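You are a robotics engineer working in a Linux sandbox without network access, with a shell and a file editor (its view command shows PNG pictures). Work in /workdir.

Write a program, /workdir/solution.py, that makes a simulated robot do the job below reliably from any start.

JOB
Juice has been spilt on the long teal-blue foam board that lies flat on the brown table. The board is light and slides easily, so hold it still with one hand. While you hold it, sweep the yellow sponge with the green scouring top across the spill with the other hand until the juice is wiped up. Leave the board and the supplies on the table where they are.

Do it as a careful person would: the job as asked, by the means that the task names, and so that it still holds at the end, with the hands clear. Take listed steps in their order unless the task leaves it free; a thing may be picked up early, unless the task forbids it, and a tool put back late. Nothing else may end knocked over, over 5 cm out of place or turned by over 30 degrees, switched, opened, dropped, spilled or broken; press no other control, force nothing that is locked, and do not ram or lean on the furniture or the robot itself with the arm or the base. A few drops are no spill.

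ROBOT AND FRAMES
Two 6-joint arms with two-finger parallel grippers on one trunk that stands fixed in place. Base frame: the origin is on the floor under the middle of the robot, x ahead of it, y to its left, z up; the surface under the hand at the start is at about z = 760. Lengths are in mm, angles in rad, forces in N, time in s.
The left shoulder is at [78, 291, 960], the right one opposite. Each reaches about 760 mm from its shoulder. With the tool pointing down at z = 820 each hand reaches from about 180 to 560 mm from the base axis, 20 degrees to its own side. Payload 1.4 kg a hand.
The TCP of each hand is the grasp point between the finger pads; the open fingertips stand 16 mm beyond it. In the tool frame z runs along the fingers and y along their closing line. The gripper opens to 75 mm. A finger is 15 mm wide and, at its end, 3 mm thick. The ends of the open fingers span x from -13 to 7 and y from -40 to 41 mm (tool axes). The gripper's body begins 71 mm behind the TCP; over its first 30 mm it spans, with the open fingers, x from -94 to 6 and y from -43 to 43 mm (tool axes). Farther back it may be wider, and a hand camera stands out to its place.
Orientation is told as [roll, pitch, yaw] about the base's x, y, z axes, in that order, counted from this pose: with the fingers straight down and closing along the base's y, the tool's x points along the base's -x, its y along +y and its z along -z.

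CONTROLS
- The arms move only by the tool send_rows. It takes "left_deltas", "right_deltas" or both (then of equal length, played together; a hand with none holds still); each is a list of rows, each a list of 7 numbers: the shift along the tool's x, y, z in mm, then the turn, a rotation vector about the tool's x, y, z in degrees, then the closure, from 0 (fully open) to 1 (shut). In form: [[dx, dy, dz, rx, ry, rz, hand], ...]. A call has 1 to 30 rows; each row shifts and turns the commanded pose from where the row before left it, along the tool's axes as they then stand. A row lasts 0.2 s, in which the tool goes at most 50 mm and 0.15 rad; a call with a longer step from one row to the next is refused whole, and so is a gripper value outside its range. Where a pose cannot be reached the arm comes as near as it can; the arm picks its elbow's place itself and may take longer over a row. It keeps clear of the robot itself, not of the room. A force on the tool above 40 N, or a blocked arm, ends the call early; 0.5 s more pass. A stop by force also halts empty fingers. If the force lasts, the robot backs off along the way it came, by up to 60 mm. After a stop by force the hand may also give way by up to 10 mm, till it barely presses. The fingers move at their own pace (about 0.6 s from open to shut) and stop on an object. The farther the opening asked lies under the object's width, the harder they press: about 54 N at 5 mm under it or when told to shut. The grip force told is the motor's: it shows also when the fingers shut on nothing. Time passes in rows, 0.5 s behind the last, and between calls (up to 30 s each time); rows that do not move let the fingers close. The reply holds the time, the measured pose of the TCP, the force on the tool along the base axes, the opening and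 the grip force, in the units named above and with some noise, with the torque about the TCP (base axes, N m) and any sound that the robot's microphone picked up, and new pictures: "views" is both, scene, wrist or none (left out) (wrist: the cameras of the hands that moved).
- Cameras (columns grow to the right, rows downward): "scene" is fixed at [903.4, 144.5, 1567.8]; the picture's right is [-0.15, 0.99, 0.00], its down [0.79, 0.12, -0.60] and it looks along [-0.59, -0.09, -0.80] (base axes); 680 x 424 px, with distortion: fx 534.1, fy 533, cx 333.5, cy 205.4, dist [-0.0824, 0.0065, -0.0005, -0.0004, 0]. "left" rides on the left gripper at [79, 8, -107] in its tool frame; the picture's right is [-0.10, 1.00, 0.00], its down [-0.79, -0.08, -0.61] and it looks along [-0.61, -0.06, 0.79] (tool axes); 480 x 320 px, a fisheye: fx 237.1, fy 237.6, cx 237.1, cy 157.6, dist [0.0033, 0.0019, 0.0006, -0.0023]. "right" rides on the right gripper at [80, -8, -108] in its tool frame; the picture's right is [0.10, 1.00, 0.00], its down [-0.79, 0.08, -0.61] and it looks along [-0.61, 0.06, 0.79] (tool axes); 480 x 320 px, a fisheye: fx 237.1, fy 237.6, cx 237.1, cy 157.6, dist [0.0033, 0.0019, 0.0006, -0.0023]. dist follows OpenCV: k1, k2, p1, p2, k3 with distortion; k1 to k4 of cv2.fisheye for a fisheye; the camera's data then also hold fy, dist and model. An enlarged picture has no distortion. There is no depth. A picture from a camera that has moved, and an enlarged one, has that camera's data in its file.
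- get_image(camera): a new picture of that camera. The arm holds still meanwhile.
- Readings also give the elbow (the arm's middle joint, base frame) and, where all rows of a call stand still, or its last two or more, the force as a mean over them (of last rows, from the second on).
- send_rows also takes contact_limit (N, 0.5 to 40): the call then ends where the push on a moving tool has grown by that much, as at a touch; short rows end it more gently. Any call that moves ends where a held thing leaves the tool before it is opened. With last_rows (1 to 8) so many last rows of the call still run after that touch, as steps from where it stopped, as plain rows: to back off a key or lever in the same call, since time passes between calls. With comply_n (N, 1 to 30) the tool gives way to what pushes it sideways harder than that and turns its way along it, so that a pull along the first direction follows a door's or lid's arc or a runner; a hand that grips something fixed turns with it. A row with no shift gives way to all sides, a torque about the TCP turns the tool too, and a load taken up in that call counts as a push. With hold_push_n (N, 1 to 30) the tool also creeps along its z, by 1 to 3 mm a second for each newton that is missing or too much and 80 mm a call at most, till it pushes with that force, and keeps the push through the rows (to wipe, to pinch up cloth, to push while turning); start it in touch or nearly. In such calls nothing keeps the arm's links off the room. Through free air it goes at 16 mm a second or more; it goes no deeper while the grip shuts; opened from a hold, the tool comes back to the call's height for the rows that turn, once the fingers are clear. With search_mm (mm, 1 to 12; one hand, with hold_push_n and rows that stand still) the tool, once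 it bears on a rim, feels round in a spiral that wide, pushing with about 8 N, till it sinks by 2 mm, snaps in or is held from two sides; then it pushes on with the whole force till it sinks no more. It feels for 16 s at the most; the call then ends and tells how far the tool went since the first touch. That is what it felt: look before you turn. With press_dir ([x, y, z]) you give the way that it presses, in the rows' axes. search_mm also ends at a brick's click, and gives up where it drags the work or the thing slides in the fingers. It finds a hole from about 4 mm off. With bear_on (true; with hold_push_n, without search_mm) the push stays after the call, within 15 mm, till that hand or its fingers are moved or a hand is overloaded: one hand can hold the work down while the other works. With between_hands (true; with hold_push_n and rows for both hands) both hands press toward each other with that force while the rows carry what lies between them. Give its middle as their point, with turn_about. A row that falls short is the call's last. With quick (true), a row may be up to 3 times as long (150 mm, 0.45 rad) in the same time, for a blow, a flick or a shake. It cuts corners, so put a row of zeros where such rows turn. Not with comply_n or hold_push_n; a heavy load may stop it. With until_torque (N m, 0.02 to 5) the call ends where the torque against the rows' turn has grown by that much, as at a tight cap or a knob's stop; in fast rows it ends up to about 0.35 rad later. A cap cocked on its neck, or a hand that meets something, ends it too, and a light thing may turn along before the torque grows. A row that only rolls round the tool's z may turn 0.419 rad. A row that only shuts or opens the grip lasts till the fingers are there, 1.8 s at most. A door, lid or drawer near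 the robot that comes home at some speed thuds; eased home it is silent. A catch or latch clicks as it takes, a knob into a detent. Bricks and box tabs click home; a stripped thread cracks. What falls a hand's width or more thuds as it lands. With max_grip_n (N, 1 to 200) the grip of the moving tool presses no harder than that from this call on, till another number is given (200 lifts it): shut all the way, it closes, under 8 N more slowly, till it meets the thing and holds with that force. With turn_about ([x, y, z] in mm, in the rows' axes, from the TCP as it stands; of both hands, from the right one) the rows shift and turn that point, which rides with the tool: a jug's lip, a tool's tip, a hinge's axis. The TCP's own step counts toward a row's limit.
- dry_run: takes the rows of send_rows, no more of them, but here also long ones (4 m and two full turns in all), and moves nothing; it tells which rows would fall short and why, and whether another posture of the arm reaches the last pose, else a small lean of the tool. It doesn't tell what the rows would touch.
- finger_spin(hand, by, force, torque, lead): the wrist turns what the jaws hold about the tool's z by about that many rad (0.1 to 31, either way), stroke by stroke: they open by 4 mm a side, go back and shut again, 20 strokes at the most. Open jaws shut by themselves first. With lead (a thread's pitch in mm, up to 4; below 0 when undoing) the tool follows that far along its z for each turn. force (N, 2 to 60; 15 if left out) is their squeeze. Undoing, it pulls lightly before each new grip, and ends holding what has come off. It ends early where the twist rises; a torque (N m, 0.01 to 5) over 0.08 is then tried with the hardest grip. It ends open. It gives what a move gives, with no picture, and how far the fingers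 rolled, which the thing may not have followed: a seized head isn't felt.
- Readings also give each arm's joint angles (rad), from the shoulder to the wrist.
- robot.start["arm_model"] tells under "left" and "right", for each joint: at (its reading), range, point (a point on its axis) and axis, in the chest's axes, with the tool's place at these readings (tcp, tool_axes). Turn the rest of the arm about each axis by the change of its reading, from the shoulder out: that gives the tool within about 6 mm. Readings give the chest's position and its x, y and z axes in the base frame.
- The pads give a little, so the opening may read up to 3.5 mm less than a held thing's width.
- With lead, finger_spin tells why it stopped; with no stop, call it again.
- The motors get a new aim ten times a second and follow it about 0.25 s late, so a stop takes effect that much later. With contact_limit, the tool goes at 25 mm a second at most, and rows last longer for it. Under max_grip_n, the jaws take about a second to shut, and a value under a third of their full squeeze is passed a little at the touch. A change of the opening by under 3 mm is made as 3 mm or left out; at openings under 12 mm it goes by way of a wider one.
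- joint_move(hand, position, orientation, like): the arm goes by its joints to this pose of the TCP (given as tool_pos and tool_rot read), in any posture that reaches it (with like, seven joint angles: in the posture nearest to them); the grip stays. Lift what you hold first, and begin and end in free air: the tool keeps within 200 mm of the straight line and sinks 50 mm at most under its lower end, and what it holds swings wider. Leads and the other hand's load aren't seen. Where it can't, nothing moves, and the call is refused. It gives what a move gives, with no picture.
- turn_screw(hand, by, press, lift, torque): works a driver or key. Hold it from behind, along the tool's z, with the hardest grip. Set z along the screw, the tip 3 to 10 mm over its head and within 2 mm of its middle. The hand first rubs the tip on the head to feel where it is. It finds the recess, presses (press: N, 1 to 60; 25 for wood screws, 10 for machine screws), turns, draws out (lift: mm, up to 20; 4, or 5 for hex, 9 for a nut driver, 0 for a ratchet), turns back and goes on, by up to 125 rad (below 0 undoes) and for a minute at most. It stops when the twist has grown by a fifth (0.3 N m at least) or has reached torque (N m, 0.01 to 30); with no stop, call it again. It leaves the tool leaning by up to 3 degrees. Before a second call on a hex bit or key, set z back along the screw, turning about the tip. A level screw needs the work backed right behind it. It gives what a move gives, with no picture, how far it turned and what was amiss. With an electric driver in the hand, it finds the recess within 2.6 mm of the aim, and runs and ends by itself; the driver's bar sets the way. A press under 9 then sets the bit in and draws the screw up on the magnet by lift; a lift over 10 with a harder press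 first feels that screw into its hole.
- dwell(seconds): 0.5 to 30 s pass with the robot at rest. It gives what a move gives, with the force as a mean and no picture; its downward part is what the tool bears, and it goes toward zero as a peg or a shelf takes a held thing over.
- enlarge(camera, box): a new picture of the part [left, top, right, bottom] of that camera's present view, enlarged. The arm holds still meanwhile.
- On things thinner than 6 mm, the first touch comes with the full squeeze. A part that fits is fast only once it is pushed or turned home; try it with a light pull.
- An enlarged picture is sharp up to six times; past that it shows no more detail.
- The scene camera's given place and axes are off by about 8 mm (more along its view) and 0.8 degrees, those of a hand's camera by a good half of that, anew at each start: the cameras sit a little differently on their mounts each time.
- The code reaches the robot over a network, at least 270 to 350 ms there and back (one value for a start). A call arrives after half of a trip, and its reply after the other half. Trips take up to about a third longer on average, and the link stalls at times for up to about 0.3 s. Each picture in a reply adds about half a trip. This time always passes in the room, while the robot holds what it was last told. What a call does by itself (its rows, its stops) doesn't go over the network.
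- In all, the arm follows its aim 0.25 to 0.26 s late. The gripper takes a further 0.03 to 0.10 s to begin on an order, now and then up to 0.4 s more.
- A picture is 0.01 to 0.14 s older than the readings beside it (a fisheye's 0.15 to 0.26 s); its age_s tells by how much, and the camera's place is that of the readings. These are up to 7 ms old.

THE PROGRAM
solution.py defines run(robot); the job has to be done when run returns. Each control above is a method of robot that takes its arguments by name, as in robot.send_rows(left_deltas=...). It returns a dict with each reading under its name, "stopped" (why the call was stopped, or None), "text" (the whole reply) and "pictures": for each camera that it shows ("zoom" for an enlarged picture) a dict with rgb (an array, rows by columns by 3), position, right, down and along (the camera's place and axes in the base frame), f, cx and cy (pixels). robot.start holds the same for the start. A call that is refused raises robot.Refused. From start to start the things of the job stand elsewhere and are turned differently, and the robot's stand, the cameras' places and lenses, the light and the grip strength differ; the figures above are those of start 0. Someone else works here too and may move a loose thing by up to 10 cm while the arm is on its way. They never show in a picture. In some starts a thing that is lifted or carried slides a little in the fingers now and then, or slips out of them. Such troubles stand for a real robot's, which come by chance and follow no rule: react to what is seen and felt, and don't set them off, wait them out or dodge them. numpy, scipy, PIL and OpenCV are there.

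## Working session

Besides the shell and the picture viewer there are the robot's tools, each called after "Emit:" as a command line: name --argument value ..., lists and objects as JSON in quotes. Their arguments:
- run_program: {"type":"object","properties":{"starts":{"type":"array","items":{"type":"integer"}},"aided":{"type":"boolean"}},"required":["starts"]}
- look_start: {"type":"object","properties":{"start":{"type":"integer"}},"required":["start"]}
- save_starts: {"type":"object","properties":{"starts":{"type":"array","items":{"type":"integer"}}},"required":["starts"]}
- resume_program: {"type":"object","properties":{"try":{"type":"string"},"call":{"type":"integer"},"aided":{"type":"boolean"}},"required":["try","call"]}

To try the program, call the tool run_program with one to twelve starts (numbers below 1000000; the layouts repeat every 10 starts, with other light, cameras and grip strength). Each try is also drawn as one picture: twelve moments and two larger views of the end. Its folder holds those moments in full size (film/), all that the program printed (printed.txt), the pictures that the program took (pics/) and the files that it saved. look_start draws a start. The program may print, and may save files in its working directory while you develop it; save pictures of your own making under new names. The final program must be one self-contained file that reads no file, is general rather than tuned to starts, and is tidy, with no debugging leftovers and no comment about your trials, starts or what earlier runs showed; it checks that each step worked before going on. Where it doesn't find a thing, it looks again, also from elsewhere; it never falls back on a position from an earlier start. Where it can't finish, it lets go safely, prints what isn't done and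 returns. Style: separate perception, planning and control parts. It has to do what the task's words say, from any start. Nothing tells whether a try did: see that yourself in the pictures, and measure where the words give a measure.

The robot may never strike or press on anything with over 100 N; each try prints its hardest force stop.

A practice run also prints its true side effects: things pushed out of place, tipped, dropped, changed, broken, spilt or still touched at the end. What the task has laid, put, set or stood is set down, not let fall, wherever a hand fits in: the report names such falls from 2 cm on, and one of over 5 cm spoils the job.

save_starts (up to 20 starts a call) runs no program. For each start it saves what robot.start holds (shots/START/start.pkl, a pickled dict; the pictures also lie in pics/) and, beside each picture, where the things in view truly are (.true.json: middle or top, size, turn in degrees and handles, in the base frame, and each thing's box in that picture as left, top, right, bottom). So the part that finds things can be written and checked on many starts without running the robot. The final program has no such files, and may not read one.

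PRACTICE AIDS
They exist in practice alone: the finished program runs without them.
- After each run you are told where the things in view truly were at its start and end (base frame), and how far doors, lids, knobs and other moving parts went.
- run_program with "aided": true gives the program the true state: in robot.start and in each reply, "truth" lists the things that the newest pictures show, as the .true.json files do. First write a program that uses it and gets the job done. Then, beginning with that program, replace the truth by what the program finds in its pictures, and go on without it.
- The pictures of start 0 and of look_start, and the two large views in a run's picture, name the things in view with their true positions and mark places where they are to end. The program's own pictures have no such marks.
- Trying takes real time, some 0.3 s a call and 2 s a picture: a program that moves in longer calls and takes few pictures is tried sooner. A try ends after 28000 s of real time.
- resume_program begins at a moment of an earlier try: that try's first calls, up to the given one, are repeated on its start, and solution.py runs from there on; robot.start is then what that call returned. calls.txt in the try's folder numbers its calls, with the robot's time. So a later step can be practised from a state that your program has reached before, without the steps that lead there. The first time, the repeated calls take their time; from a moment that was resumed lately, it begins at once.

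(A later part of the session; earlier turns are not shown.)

```bash
cd /workdir; cat my/rep.py; echo ------; cat my/c17.py; echo ------; cat my/c19.py; echo -----; cat my/c20.py; echo -----; cat my/fake.py; echo ------; cat my/fd.py; ls runs
```

```text
import pickle,numpy as np,cv2,sys
import main as M
np.set_printoptions(precision=1,suppress=True,linewidth=200)
class R: pass
def load(run):
    L=pickle.load(open(f'/workdir/runs/{run}/log.pkl','rb')); r=R(); r.start=L[0][2]; return L,M.Body(r)
def view(L,body,i,cam='right',cal=None):
    tag,kw,r,st=L[i]; j=i
    while 'right_joint angles' not in L[j][2]: j-=1
    for n,a in body.arms.items():
        a.read(L[j][2])
        if st is not None: a.calibration.values=(st if cal is None else L[cal][3])[n][1].copy()
    return body.views_in(r)[cam]
def true(L,i,name):
    while True:
        for t in L[i][2].get('truth') or []:
            if t['name']==name:
                if name=='sponge':
                    C=np.array(t['corners'])[:,:2]; e=max([C[1]-C[0],C[2]-C[1]],key=np.linalg.norm)
                    return M.Patch(np.array(t['centre'][:2]),M.half_turn(M.heading_of(e)),M.SPONGE_SIZE)
                return M.Patch(np.array(t['centre'][:2]),t['yaw'],np.array(t['size'][:2]))
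        i-=1
def proj(v,P):
    o,a=v.camera(); return v.pixels_of((np.asarray(P,float)-o)@a)
------
from rep import *
ims=[]
for run,idx in (('008_start10',(8,9,10,24)),('008_start0',(8,9,10,5))):
    L,b=load(run); B=true(L,0,'teal foam board')
    for i in idx:
        v=view(L,b,i); im=(255*(L[i][2]['pictures']['right']['rgb']/255)**.6).astype(np.uint8).copy()
        g=M.opened(M.is_green(v.colours),3); e=g&~M.opened(g,1)|(M.grown(g,3)&~g); im[e]=(255,0,0); ims.append(im)
        if i in(10,24): print(run,i,[v.colours[r,240].round() for r in range(70,240,12)])
cv2.imwrite('my/a.png',np.vstack([np.hstack(ims[:4]),np.hstack(ims[4:])])[...,::-1])
------
from rep import *
import glob,fake
class TG:
    def __init__(s,obst): s.obst=obst
    def room_at(s,P):
        return np.min([np.linalg.norm(np.maximum(np.abs(pt.to_local(P[...,:2]))-pt.size/2,0),axis=-1)+np.minimum(pt.outside(P[...,:2]),0) for pt,_,_ in s.obst],axis=0)
gs=[]
for run in sorted(glob.glob('/workdir/runs/008*')):
    s=int(run.split('start')[-1]); L,b=load(run.split('/')[-1]); k=b.arms['right'].kinematics
    off=fake.room(s); tg=TG([(M.Patch(np.array(c)+off,y,np.array(z[:2],float)),0,0) for c,y,z,col in fake.OBST]); S=true(L,0,'sponge'); S=M.Sponge(S.centre,S.heading,S.size)
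    st=[view(L,b,0,c,cal=2) for c in ('scene','left','right')]; v1=view(L,b,1,cal=2); B=M.find_board([view(L,b,1,c,cal=2) for c in ('scene','left','right')])
    spill=M.find_spill([v1],B); pl=M.stroke_places(spill,B,-1); hold=M.hold_pose(B,spill,1); earlier=st+[v1]
    for i,(tag,kw,r,_) in enumerate(L):
        if tag.endswith('look_for_sponge') and r['pictures'] and i<50:
            v=view(L,b,i,cal=2); G=M.Ground(v,earlier,B,hold); earlier.append(v); sp,w=M.find_sponge(v,B); plan=M.plan_trip(k,G,sp,None,pl); g=plan.take
            print(s,i,w,'err',sp.centre-S.centre,f'top {sp.top:.0f}',g,'map',M.clearances(k,G,g.pose(sp)[None]),'true',M.clearances(k,tg,g.pose(S.facing(sp.heading))[None]))
            if s in (10,14,19,0,16) and (i<10 or i>38):
                im=np.clip(v.plan_view(G.CORNER+4*np.stack(np.meshgrid(np.arange(210),np.arange(350),indexing='ij'),-1),760)*1.5,0,255).astype(np.uint8)
                im=cv2.resize(im,None,fx=4,fy=4); t=cv2.resize((G.distance<0).astype(np.uint8),None,fx=4,fy=4,interpolation=0)>0; im[M.grown(t,3)&~t]=(255,0,0)
                for P in [o[0] for o in tg.obst]+[S]:
                    C=P.to_world(np.array([[1,1],[1,-1],[-1,-1],[-1,1]])*P.size/2)+sp.centre-S.centre
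                    cv2.polylines(im,[((C-G.CORNER)+2)[:,::-1].astype(np.int32)],True,(255,255,0))
                c=(sp.centre-G.CORNER).astype(int); gs.append(im[c[0]-200:c[0]+160,c[1]-200:c[1]+200])
while len(gs)%4: gs.append(0*gs[0])
cv2.imwrite('my/a.png',np.vstack([np.hstack(gs[i:i+4]) for i in range(0,len(gs),4)])[...,::-1])
-----
from rep import *
import glob,pickle
for s in range(20):
    st=pickle.load(open(f'/workdir/shots/{s}/start.pkl','rb')); o=[]
    for c in ('right','left'):
        im=st['pictures'][c]['rgb'].astype(float).reshape(-1,3); m=(np.ptp(im,axis=1)<.25*im.max(1))&(im.max(1)>70)&(im.max(1)<235)
        p=im[m]; o.append(f"{c} n{m.sum():6d} R/G {np.median(p[:,0]/p[:,1]):.2f} B/G {np.median(p[:,2]/p[:,1]):.2f} green {np.median((2*p[:,1]-p[:,0]-p[:,2])/p[:,1]):+.3f}")
    print(s,*o)
-----
"""A rough offline stand-in for the robot: kinematics, play in the joints, boxes, ray-cast pictures."""
import pickle, copy, numpy as np, cv2, sys
from scipy.spatial.transform import Rotation as Rot
import main as M
from cam import truth
BOTTLE1={0:(615,35),1:(565,85)}
def room(s):
    import json
    things=[t for c in ('scene','left','right') for t in json.load(open(f'/workdir/shots/{s}/pics/000_{c}.true.json'))['things']]
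    for t in things:
        if t['name']=='tall brown box': return np.array(t['centre'][:2])-[540,-420]
        if t['name']=='paper plate pack': return np.array(t['centre'][:2])-[350,-495]
        if t['name']=='dish soap bottle' and abs(t['yaw']-68)<.5: return np.array(t['centre'][:2])-[615,85]
    return room((s+10)%20)
OBST=[((615,85),68,(96,53,258),(60,70,150)),((650,205),70,(96,53,258),(60,70,150)),((625,305),62,(96,53,258),(60,70,150)),((695,375),65,(96,53,258),(60,70,150)),
 ((540,-420),80,(165,170,303),(120,75,35)),((350,-495),0,(160,160,270),(170,170,170)),((760,45),84,(220,85,115),(200,200,200)),((732,-192),87,(200,60,140),(200,200,200)),
 ((730,-305),-8,(200,10,165),(200,200,200)),((635,555),70,(240,240,240),(110,140,190))]
def finger_mask(n):
    m=np.zeros((320,480),np.uint8)
    o=0 if n=='right' else 0
    cv2.fillPoly(m,[np.array([[180,125],[170,235],[300,240],[298,134],[385,238],[345,320],[125,320],[88,230]])],1)
    return m>0
class Refused(Exception): pass
class Fake:
    Refused=Refused
    def __init__(s,start,seed=0,move=None,slip=None,err=1.0,boardmove=None):
        rng=s.rng=np.random.default_rng(seed)
        st=s.st=pickle.load(open(f'/workdir/shots/{start}/start.pkl','rb')); T=truth(start)
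        off=room(start); s.obst=[(M.Patch(np.array(c)+off,y,np.array(z[:2],float)),z[2],col) for c,y,z,col in OBST]
        s.near=200+off[0]
        B=T['teal foam board']; s.board=M.Patch(np.array(B['centre'][:2]),B['yaw'],np.array([600.,220]))
        S=T['sponge']; C=np.array(S['corners'])[:,:2]; e=max([C[1]-C[0],C[2]-C[1]],key=np.linalg.norm)
        s.sponge=M.Patch(np.array(S['centre'][:2]),M.half_turn(M.heading_of(e)),np.array([93.,63])); s.home=copy.deepcopy(s.sponge)
        g=np.stack(np.meshgrid(np.arange(-40,40,2.),np.arange(-40,40,2.)),-1).reshape(-1,2)
        s.juice=g[(g[:,0]/33)**2+(g[:,1]/26)**2<1]+[-97,-54]; s.passes=np.zeros(len(s.juice))
        s.k={n:M.Kinematics(st['arm_model'][n],np.array(st['chest position'])) for n in ('left','right')}
        s.q={n:np.array(st[n+'_joint angles'])[s.k[n].moving] for n in s.k}
        s.dq={n:np.radians([.6,.6,1,1.3,1.3,2])*rng.normal(size=6)*err for n in s.k}
        s.cmd={n:[v[0] for v in s.k[n].forward(s.q[n])[:2]] for n in s.k}; s.free={n:s.q[n].copy() for n in s.k}
        s.gap={n:75. for n in s.k}; s.hold={n:None for n in s.k}; s.held=None; s.clock=0
        s.mount={}
        for n in s.k:
            p=st['pictures'][n]; t,a=s.cmd[n]; A=np.column_stack([p['right'],p['down'],p['along']])
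            s.mount[n]=(a.T@(p['position']-t),a.T@A,rng.normal(size=3)*2.5*err,np.radians(.3)*rng.normal(size=3)*err)
        s.serr=(rng.normal(size=3)*5*err,np.radians(.5)*rng.normal(size=3)*err)
        s.move,s.slip,s.boardmove=move,slip,boardmove; s.minclear=(999,''); s.events=[]; s.npic=0; s.ncall=0; s.carried=0; s.contact=0; s.armgap=999
        s.start=s.reply(['scene','left','right']); s.start['arm_model']=st['arm_model']
    def true(s,n):
        t,a,p,_=s.k[n].forward(s.q[n]+s.dq[n]); return t[0],a[0],p[0]
    def render(s,n):
        p=dict(s.st['pictures'][n]); s.npic+=1
        if n=='scene':
            A=np.column_stack([p['right'],p['down'],p['along']]); o=p['position']+A@s.serr[0]; A=A@M.turn_matrix(s.serr[1])
        else:
            mp,mA,dp,dr=s.mount[n]; t,a=[v[0] for v in s.k[n].forward(s.q[n])[:2]]; A=a@mA
            p.update(position=t+a@mp,right=A[:,0],down=A[:,1],along=A[:,2])
            t,a,_=s.true(n); A=a@mA; o=t+a@mp+A@dp; A=A@M.turn_matrix(dr)
        H,W=p['rgb'].shape[:2]; key=(n,H,W)
        if key not in s.__dict__.setdefault('rays',{}):
            s.rays[key]=M.View(p,None).rays(np.stack(np.meshgrid(np.arange(W),np.arange(H)),-1).reshape(-1,2))
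        d=s.rays[key]@A.T; img=np.tile(np.array([45.,45,48]),(len(d),1)); best=np.full(len(d),1e9)
        t=(760-o[2])/np.minimum(d[:,2],-1e-6); P=o+d*t[:,None]; m=(P[:,0]>s.near)&(P[:,0]<950)&(abs(P[:,1])<900); img[m]=(85,58,52); best[m]=t[m]
        def box(pt,z0,z1,col):
            oo=np.r_[pt.to_local(o[:2]),o[2]]; dd=np.column_stack([d[:,:2]@pt.axes.T,d[:,2]])+1e-12
            a=(np.r_[-pt.size/2,z0]-oo)/dd; b=(np.r_[pt.size/2,z1]-oo)/dd
            tn=np.minimum(a,b).max(1); tf=np.maximum(a,b).min(1); m=(tn<tf)&(tn>0)&(tn<best); img[m]=col; best[m]=tn[m]; return m
        m=box(s.board,760,765,(45,165,205))
        if (s.passes<1).any():
            l=s.board.to_local((o+d[m]*best[m,None])[:,:2]); G=np.zeros((302,112),bool); J=((s.juice[s.passes<1]+[301,111])/2).astype(int); G[J[:,0],J[:,1]]=1
            I=((l+[301,111])/2).astype(int); w=np.where(m)[0][G[I[:,0],I[:,1]]]; img[w]=(170,135,120)
        z=765 if s.board.outside(s.sponge.centre)<0 else 760
        box(s.sponge,z,z+28,(150,135,40)); box(s.sponge,z+28,z+34,(45,100,45))
        for pt,h,col in s.obst: box(pt,760,760+h,col)
        img=img.reshape(H,W,3)
        if n!='scene': img[finger_mask(n)]=(25,25,25)
        p['rgb']=np.clip(cv2.GaussianBlur(img,(0,0),.7)+s.rng.normal(size=img.shape)*2,0,255).astype(np.uint8); return p
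    def reply(s,cams,stopped=None):
        r={'text':'','stopped':stopped,'clock':s.clock,'chest position':s.st['chest position'],'pictures':{c:s.render(c) for c in cams}}
        for n in s.k:
            r[n+'_joint angles']=list(np.insert(s.q[n],2,0)); r[n+'_finger_gap']=s.gap[n]; r[n+'_ft_force']=[0,0,0]; r[n+'_grip_force']=0
            if s.hold[n]: r[n+'_still pressing with']=s.hold[n]
        return r
    def ik(s,n,t,a,q):
        for _ in range(30):
            T,A,P,S=[v[0] for v in s.k[n].forward(q)]
            e=np.r_[t-T,200*Rot.from_matrix(a@A.T).as_rotvec()]
            if abs(e).max()<.05: break
            J=np.hstack([np.cross(S,T-P),200*S]); q=np.clip(q+np.clip(np.linalg.solve(J@J.T+20*np.eye(6),J@e),-.3,.3),*s.k[n].limits)
        return q,abs(e).max()
    def step(s,n,row,push):
        t,a=s.cmd[n]; row=np.array(row,float)
        assert np.linalg.norm(row[:3])<=50 and np.radians(np.linalg.norm(row[3:6]))<=.15,row
        if abs(row[:6]).max()>0: s.hold[n]=None
        t=t+a@row[:3]; a=a@M.turn_matrix(np.radians(row[3:6]))
        if push: t=t+a[:,2]*8
        s.cmd[n]=[t,a]; q,e=s.ik(n,t,a,s.q[n])
        if e>2: s.events.append(f'short {e:.0f} {n} {t.round()}')
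        F=M.Arm.FRICTION; s.q[n]=s.free[n]=np.clip(s.free[n],q-F,q+F)
        T,A,P=s.true(n); tips=T+M.FINGERTIPS*[1,s.gap[n]/75,1]@A.T
        surf=np.where(s.board.outside(tips[:,:2])<0,765.,760.)
        if not s.held: surf=np.where(s.sponge.outside(tips[:,:2])<0,792,surf)
        pen=(surf-tips[:,2]).max(); pressed=False
        if n=='right' and s.held:
            low=(765 if s.board.outside(T[:2])<30 else 760)-(T[2]-s.held[2]); pressed=low>3; pen=max(pen,low-3)
        if pen>0:
            t0,a0=[v[0] for v in s.k[n].forward(s.q[n])[:2]]; s.q[n],_=s.ik(n,t0+[0,0,pen],a0,s.q[n]); T,A,P=s.true(n)
            if pen>45: s.events.append(f'deep {pen:.0f}')
        if push and pen>0: s.cmd[n][0]=t+[0,0,max(0,pen-20)]; s.hold[n]=push
        balls=np.vstack([T+M.HAND_BALLS[:,:3]@A.T,P[[3,4]],(P[2]+P[3])/2]); rad=np.r_[M.HAND_BALLS[:,3],45,45,45]
        s.__dict__.setdefault('balls',{})[n]=(balls,rad)
        c=M.Ground.TRUNK.outside(balls[:,:2])-rad; s.trunk=min(s.__dict__.get('trunk',(999,)),(round(c.min()),n[0],s.ncall,int(c.argmin())))
        if len(s.balls)==2:
            (b1,r1),(b2,r2)=s.balls.values(); s.armgap=min(s.armgap,(np.linalg.norm(b1[:,None]-b2,axis=2)-r1[:,None]-r2).min())
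        for i,(pt,h,_) in enumerate(s.obst):
            dd=np.column_stack([np.abs(pt.to_local(balls[:,:2]))-pt.size/2,balls[:,2]-760-h]); c=np.linalg.norm(np.maximum(dd,0),axis=1)-rad
            if c.min()<s.minclear[0]: s.minclear=(round(c.min()),f'obst{i} ball{c.argmin()} {n} call{s.ncall}')
        if n!='right': 
            if s.boardmove is not None and T[2]<s.boardmove[0]: s.board.centre=s.board.centre+s.boardmove[1]; s.boardmove=None
            return
        hd=M.heading_of(A[:,1])-90
        if s.move is not None and np.linalg.norm(T-np.r_[s.sponge.centre,776])<s.move[0]:
            s.sponge.centre=s.sponge.centre+s.move[1]; s.sponge.heading+=s.move[2]; s.home=copy.deepcopy(s.sponge); s.move=None; s.events.append('moved')
        if row[6]>.5 and s.gap[n]>70:
            l=s.sponge.to_local(T[:2])
            if abs(l[0])<40 and abs(l[1])<25 and T[2]<810:
                s.held=(M.Patch(T[:2],hd,0).to_local(s.sponge.centre),s.sponge.heading-hd,T[2]-(765 if s.board.outside(T[:2])<0 else 760)); s.gap[n]=36.; s.events.append(f'grip {l.round()} {M.half_turn(s.held[1]):.0f} z{s.held[2]:.0f}')
            else: s.gap[n]=0.; s.events.append('missed')
        if row[6]<.5:
            if s.held: s.events.append(f'release {T[2]-s.held[2]-760:.0f}')
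            s.gap[n]=75.; s.held=None
        if s.held:
            s.sponge=M.Patch(M.Patch(T[:2],hd,0).to_world(s.held[0]),hd+s.held[1],s.sponge.size); s.carried+=1
            for i,(pt,h,_) in enumerate(s.obst):
                c=pt.outside(s.sponge.to_world(np.array([[1,1],[1,-1],[-1,1],[-1,-1],[0,1],[0,-1]])*s.sponge.size/2)).min()
                if c<s.minclear[0]: s.minclear=(round(c),f'obst{i} sponge call{s.ncall}')
            inside=s.sponge.outside(s.board.to_world(s.juice))<-6
            if pressed and s.hold['left']: s.passes+=inside&~s.__dict__.get('was',np.zeros_like(inside)); s.was=inside; s.contact+=1
            if s.slip is not None and s.carried==s.slip:
                s.events.append(f'slip from {T[2]-s.held[2]-760:.0f}'); s.held=None; s.gap[n]=0.; return 'left the tool'
    def send_rows(s,left_deltas=None,right_deltas=None,views=None,hold_push_n=None,**kw):
        s.ncall+=1; rows={n:r for n,r in (('left',left_deltas),('right',right_deltas)) if r is not None}
        N={len(r) for r in rows.values()}; assert len(N)==1 and 1<=min(N)<=30,N
        stop=None
        for i in range(min(N)):
            for n,r in rows.items(): stop=s.step(n,r[i],hold_push_n) or stop
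            s.clock+=.2
            if stop:
                for n in rows: s.cmd[n]=[v[0] for v in s.k[n].forward(s.q[n])[:2]]
                break
        s.clock+=1
        return s.reply({None:[],'wrist':list(rows),'both':['scene']+list(rows),'scene':['scene']}[views],stop)
    def get_image(s,camera): s.ncall+=1; s.clock+=.5; return {'pictures':s.reply([camera])['pictures']}
    def enlarge(s,camera,box): return {}
    def dwell(s,seconds): s.ncall+=1; s.clock+=seconds+.4; return s.reply([])
    def summary(s):
        return f"t{s.clock:.0f} calls{s.ncall} pics{s.npic} passes{s.passes.min():.0f}/{s.passes.mean():.1f} back{np.linalg.norm(s.sponge.centre-s.home.centre):.0f}/{s.sponge.heading-s.home.heading:.0f} clear{s.minclear} arms{s.armgap:.0f} trunk{s.trunk} {s.events[:8]}"
if __name__=='__main__':
    for st in map(int,sys.argv[1:]):
        def pt(*a,_f=M.__dict__.setdefault('_pt',M.plan_trip)):
            p=_f(*a); print('   ',p); return p
        M.plan_trip=pt
        def tl(*a,_f=M.__dict__.setdefault('_tl',M.table_look_pose)):
            p=_f(*a); print('    look',p.round()); return p
        M.table_look_pose=tl
        r=Fake(st,st); M.run(r); print(st,r.summary())
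------
import sys,main as M,fake,numpy as np,io,contextlib
np.set_printoptions(precision=0,suppress=True,linewidth=200)
def free(r,P):
    C=P.to_world(np.array([[a,b] for a in (-1,0,1) for b in (-1,0,1)])*P.size/2)
    return min(pt.outside(C).min() for pt,_,_ in r.obst)>10 and (r.board.outside(C).min()>5)
for k in range(int(sys.argv[1]),int(sys.argv[2])):
    rng=np.random.default_rng(k); st=k%20; kind=(k//20+k)%3; r=fake.Fake(st,k)
    if kind==0:
        while True:
            sh=M.direction(rng.uniform(0,360))*rng.uniform(40,100); tu=rng.uniform(-25,25)
            if free(r,M.Patch(r.sponge.centre+sh,r.sponge.heading+tu,r.sponge.size)): break
        r.move=(rng.choice([110,200,300]),sh,tu); d=f'move {r.move}'
    elif kind==1: r.slip=int(rng.integers(5,120)); d=f'slip {r.slip}'
    else: r.boardmove=(rng.choice([830,900]),np.array([rng.uniform(-30,30),rng.uniform(-40,90)])); d=f'board {r.boardmove}'
    o=io.StringIO()
    with contextlib.redirect_stdout(o): M.run(r)
    print(k,st,d.replace('np.float64','').replace('np.int64',''),'\n   ',o.getvalue().replace('\n',' / '),'\n   ',r.summary(),flush=True)
002_start0
003_start2
004_start2
005_start0
005_start1
006_start0
007_start0
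007_start1
007_start3
007_start5
007_start6
007_start9
008_start0
008_start10
008_start11
008_start12
008_start13
008_start14
008_start15
008_start16
008_start17
008_start18
008_start19
008_start7
```

```bash
cd /workdir; export OMP_NUM_THREADS=1; python3 my/c17.py; head -c 6000 runs/008_start10/trace.txt
```

```text
008_start10 10 [array([76., 55., 44.], dtype=float32), array([35., 23., 12.], dtype=float32), array([22., 14.,  6.], dtype=float32), array([35., 24.,  7.], dtype=float32), array([46., 36., 14.], dtype=float32), array([48., 39., 15.], dtype=float32), array([31., 26., 10.], dtype=float32), array([ 5., 16.,  7.], dtype=float32), array([104., 116.,  95.], dtype=float32), array([93., 90., 79.], dtype=float32), array([106.,  97.,  89.], dtype=float32), array([105.,  96.,  87.], dtype=float32), array([109., 102.,  95.], dtype=float32), array([109., 103.,  95.], dtype=float32), array([106., 100.,  94.], dtype=float32)]
008_start10 24 [array([87., 63., 52.], dtype=float32), array([61., 41., 28.], dtype=float32), array([30., 20.,  7.], dtype=float32), array([38., 27.,  9.], dtype=float32), array([52., 40., 15.], dtype=float32), array([58., 46., 18.], dtype=float32), array([64., 51., 22.], dtype=float32), array([ 6., 18.,  7.], dtype=float32), array([123., 137., 113.], dtype=float32), array([116., 117., 100.], dtype=float32), array([123., 113., 104.], dtype=float32), array([123., 113., 103.], dtype=float32), array([124., 116., 108.], dtype=float32), array([125., 118., 110.], dtype=float32), array([123., 117., 110.], dtype=float32)]
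008_start0 10 [array([72., 57., 51.], dtype=float32), array([29., 20., 11.], dtype=float32), array([22., 14.,  7.], dtype=float32), array([36., 27., 11.], dtype=float32), array([42., 36., 14.], dtype=float32), array([47., 40., 17.], dtype=float32), array([ 7., 10.,  3.], dtype=float32), array([25., 43., 27.], dtype=float32), array([102., 119., 106.], dtype=float32), array([85., 85., 82.], dtype=float32), array([94., 92., 91.], dtype=float32), array([90., 89., 88.], dtype=float32), array([ 98., 100.,  98.], dtype=float32), array([ 98., 100.,  99.], dtype=float32), array([96., 99., 97.], dtype=float32)]
      fingertip_column (0.0s) -> None
      fingertip_column (0.0s) -> None
      find_board (0.2s) -> Patch(centre=([374.1,  86. ]), heading=np.float64(83.23043766739893), size=([599.2, 219.6]))
      find_sponge (0.0s) -> (Sponge(centre=([609.1, -74.2]), heading=np.float64(9.420973958300564), size=([93., 63.]), top=np.float64(793.9782555632121)), np.False_)
      find_sponge (0.0s) -> (Sponge(centre=([612.8, -74.5]), heading=np.float64(9.002333362695893), size=([93., 63.]), top=np.float64(795.8342623678029)), np.True_)
      find_sponge (0.0s) -> (Sponge(centre=([611. , -77.7]), heading=np.float64(6.156835897155972), size=([93., 63.]), top=np.float64(793.1695718859387)), np.False_)
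      find_spill (0.0s) -> Patch(centre=([412.5, -20.8]), heading=np.float64(83.23043766739893), size=([64., 66.]))
  1    3.3 survey                       l n11 goal[394.8 260.2 871.    0.    0.    0. ] meas[394.  260.5 869.8  -0.3   0.   -0.1] F[-3.8  1.2  0.3] gap 75.1 gf 0.1 hold None 
  1    3.3 survey                       r n11 goal[ 312.2 -100.3  905.    38.4    0.     0. ] meas[ 310.  -101.4  902.8   38.3   -0.7   -0.2] F[1.1 0.1 2.5] gap 75.1 gf 0.1 hold None 
      fingertip_column (0.0s) -> 238.0
      fingertip_column (0.0s) -> 236.35294117647058
      find_board (0.3s) -> Patch(centre=([373.6,  89.9]), heading=np.float64(82.99801704352502), size=([599.2, 220.1]))
      find_spill (0.0s) -> Patch(centre=([411.2, -14.1]), heading=np.float64(82.99801704352502), size=([58., 64.]))
  2    6.9 hold_board                   l n 9 goal[394.9 264.  777.    0.    0.    0. ] meas[395.3 265.1 781.    0.5  -0.3   0.2] F[-0.7  0.6  4.5] gap 75.1 gf 0.0 hold None 
  3    9.3 hold_board                   l n 8 goal[394.9 264.  777.    0.    0.    0. ] meas[395.  265.  779.2   0.5  -0.4   0.1] F[-2.1 -0.1 15.6] gap 74.8 gf 0.0 hold 15 
      find_spill (0.0s) -> Patch(centre=([412.3, -13.2]), heading=np.float64(82.99801704352502), size=([60., 66.]))
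  5   13.2 take_sponge/look_for_sponge  r n12 goal[ 438.4  -81.2 1015.     2.2   25.     0. ] meas[ 437.7  -80.6 1017.6    2.4   25.4    0.4] F[-4.2 -2.9 -3.6] gap 75.1 gf 0.0 hold 15 
      fingertip_column (0.0s) -> 238.0
      fingertip_column (0.0s) -> 236.35294117647058
      fingertip_column (0.0s) -> None
      find_board (0.5s) -> Patch(centre=([363.4,  90.3]), heading=np.float64(81.73534278648063), size=([600.4, 221.6]))
      find_sponge (0.0s) -> (Sponge(centre=([594.9, -71.3]), heading=np.float64(8.288180785630104), size=([93., 63.]), top=np.float64(795.8204958747851)), np.True_)
      plan_trip (0.3s) -> Plan(take=Grip(flip=0.0, tilt=42, roll=5, behind=22.5), wipe_heading=np.float64(36.504141421333244), leave=Grip(flip=0.0, tilt=42, roll=5, behind=22.5))
  6   16.8 take_sponge                  r n 8 goal[516.8 -88.3 853.7   8.3  42.    5. ] meas[517.5 -88.8 853.2   8.4  41.8   4.8] F[2.1 1.6 2.6] gap 75.1 gf 0.1 hold 15 
  7   18.3 take_sponge/line_up          r n 3 goal[516.8 -88.3 853.7   8.3  42.    5. ] meas[517.8 -88.6 853.4   8.3  41.9   4.9] F[-0.1  1.1  2. ] gap 75.1 gf 0.1 hold 15 
      find_sponge (0.1s) -> (Sponge(centre=([599.8, -68.3]), heading=np.float64(8.00789448086941), size=([93., 63.]), top=np.float64(795.7415219194328)), np.True_)
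  8   20.8 take_sponge/line_up          r n 7 goal[549.9 -78.1 821.7   8.   42.    5. ] meas[550.9 -77.6 822.9   8.1  42.3   5.2] F[-2.4 -0.8  1. ] gap 75.1 gf 0.1 hold 15 
      find_sponge (0.1s) -> (Sponge(centre=([602.2, -68. ]), heading=np.float64(7.867558440679744), size=([93., 63.]), top=np.float64(795.2196709721825)), np.True_)
  9   23.0 take_sponge/line_up          r n 5 goal[566.3 -74.3 805.1   7.9  42.    5. ] meas[565.8 -74.5 804.5   7.8  42.    5.1] F[-5.4 -1.6  1.7] gap 75.1 gf 0.0 hold 15 
      find_sponge (0.1s) -> (Sponge(centre=([603.7, -67.7]), heading=np.float64(8.681899224358602), size=([93., 63.]), top=np.float64(795.0350671508272)), np.True_)
 10   25.1 take_sponge/line_up          r n 5 goal[581.5 -71.1 789.6   8.7  42.    5. ] meas[582.4 -71.  790.    8.5  41.8   4.8] F[-6.7 -2.8  2.2] gap 75.1 gf 0.1 hold 15 
      find_sponge (0.1s) -> (Sponge(centre=([629.3, -59.5]), heading=np.float64(87.87704741733359), size=([93., 63.]), top=np.float64(785.6011622193411)), np.False_)
 11   28.9 recover                      r n13 goal[528.3 -84.4 851.8   8.5  41.8   4.8] meas[528.7 -85.5 850.8   8.5  41.8   4.8] F[ 6.8  2.1 -0.8] gap 75.1 gf 0.1 hold 15 
 12   31.9 take_sponge/look_for_sponge  r n10 goal[ 455.   -68.3 1015.     2.9   25.     0. ] meas[ 455.8  -67.2 1015.9    2.8   25.     0. ] F[-3.6 -4.9 -3.2] gap 75.1 gf 0.1 hold 15 
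      fingertip_column (0.0s) -> 238.0
      fingertip_column (0.0s) -> 236.35294117647058
      fingertip_column (0.0s) -> None
      find_board (0.9s) -> Patch(centre=([361.3,  87.4]), heading=np.float64(80.62256543284913), size=([600.4, 222.2]))
      find_sponge (0.0s) -> (Sponge(centre=([598. , -33.3]), heading=np.float64(7.4963814595302125), size=([93., 63.]), top=np.float64(799.0337838237843)), np.True_)
      plan_trip (0.4s) -> Plan(take=Grip(flip=0.0, tilt=42, roll=9, behind=22.5), wipe_heading=np.float64(36.74566926617429), leave=Grip(flip=0.0, tilt=42, roll=9, behind=22.5))
 13   36.1 take_sponge                  r n 8 goal[517.5 -54.5 859.5   7.5  42.    9. ] meas[516.9 -56.4 858.8   7.3  41.6   8.7] F[0.8 2.1 2.2] gap 75.1 gf 0.1 hold 15 
 14   37.5 take_sponge/line_up          r n 3 goal[517.5 -54.5 859.5   7.5  42.    9. ] meas[516.9 -56.4 858.8   7.3  41.6   8.7] F[-0.4  1.1  1. ] gap 75.1 gf 0.1 hold 15 
      find_sponge (0.1s) -> (Sponge(centre=([604.1, -42.3]), heading=np.float64(8.366069739782048), size=([93., 63.]), top=np.float64(803.9689994658739)), np.True_)
 15   40.0 take_sponge/line_up          r n 7 goal[552.  -55.4 832.4   8.4  42.    9. ] meas[551.8 -56.  831.4   8.2  42.2   9. ] F[-4.6 -1.2  1.6] gap 75.1 gf 0.0 hold 15 
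      find_sponge (0.1s) -> (Sponge(centre=([605. , -43.9]), heading=np.float64(7.916178604209051), size=([93
```

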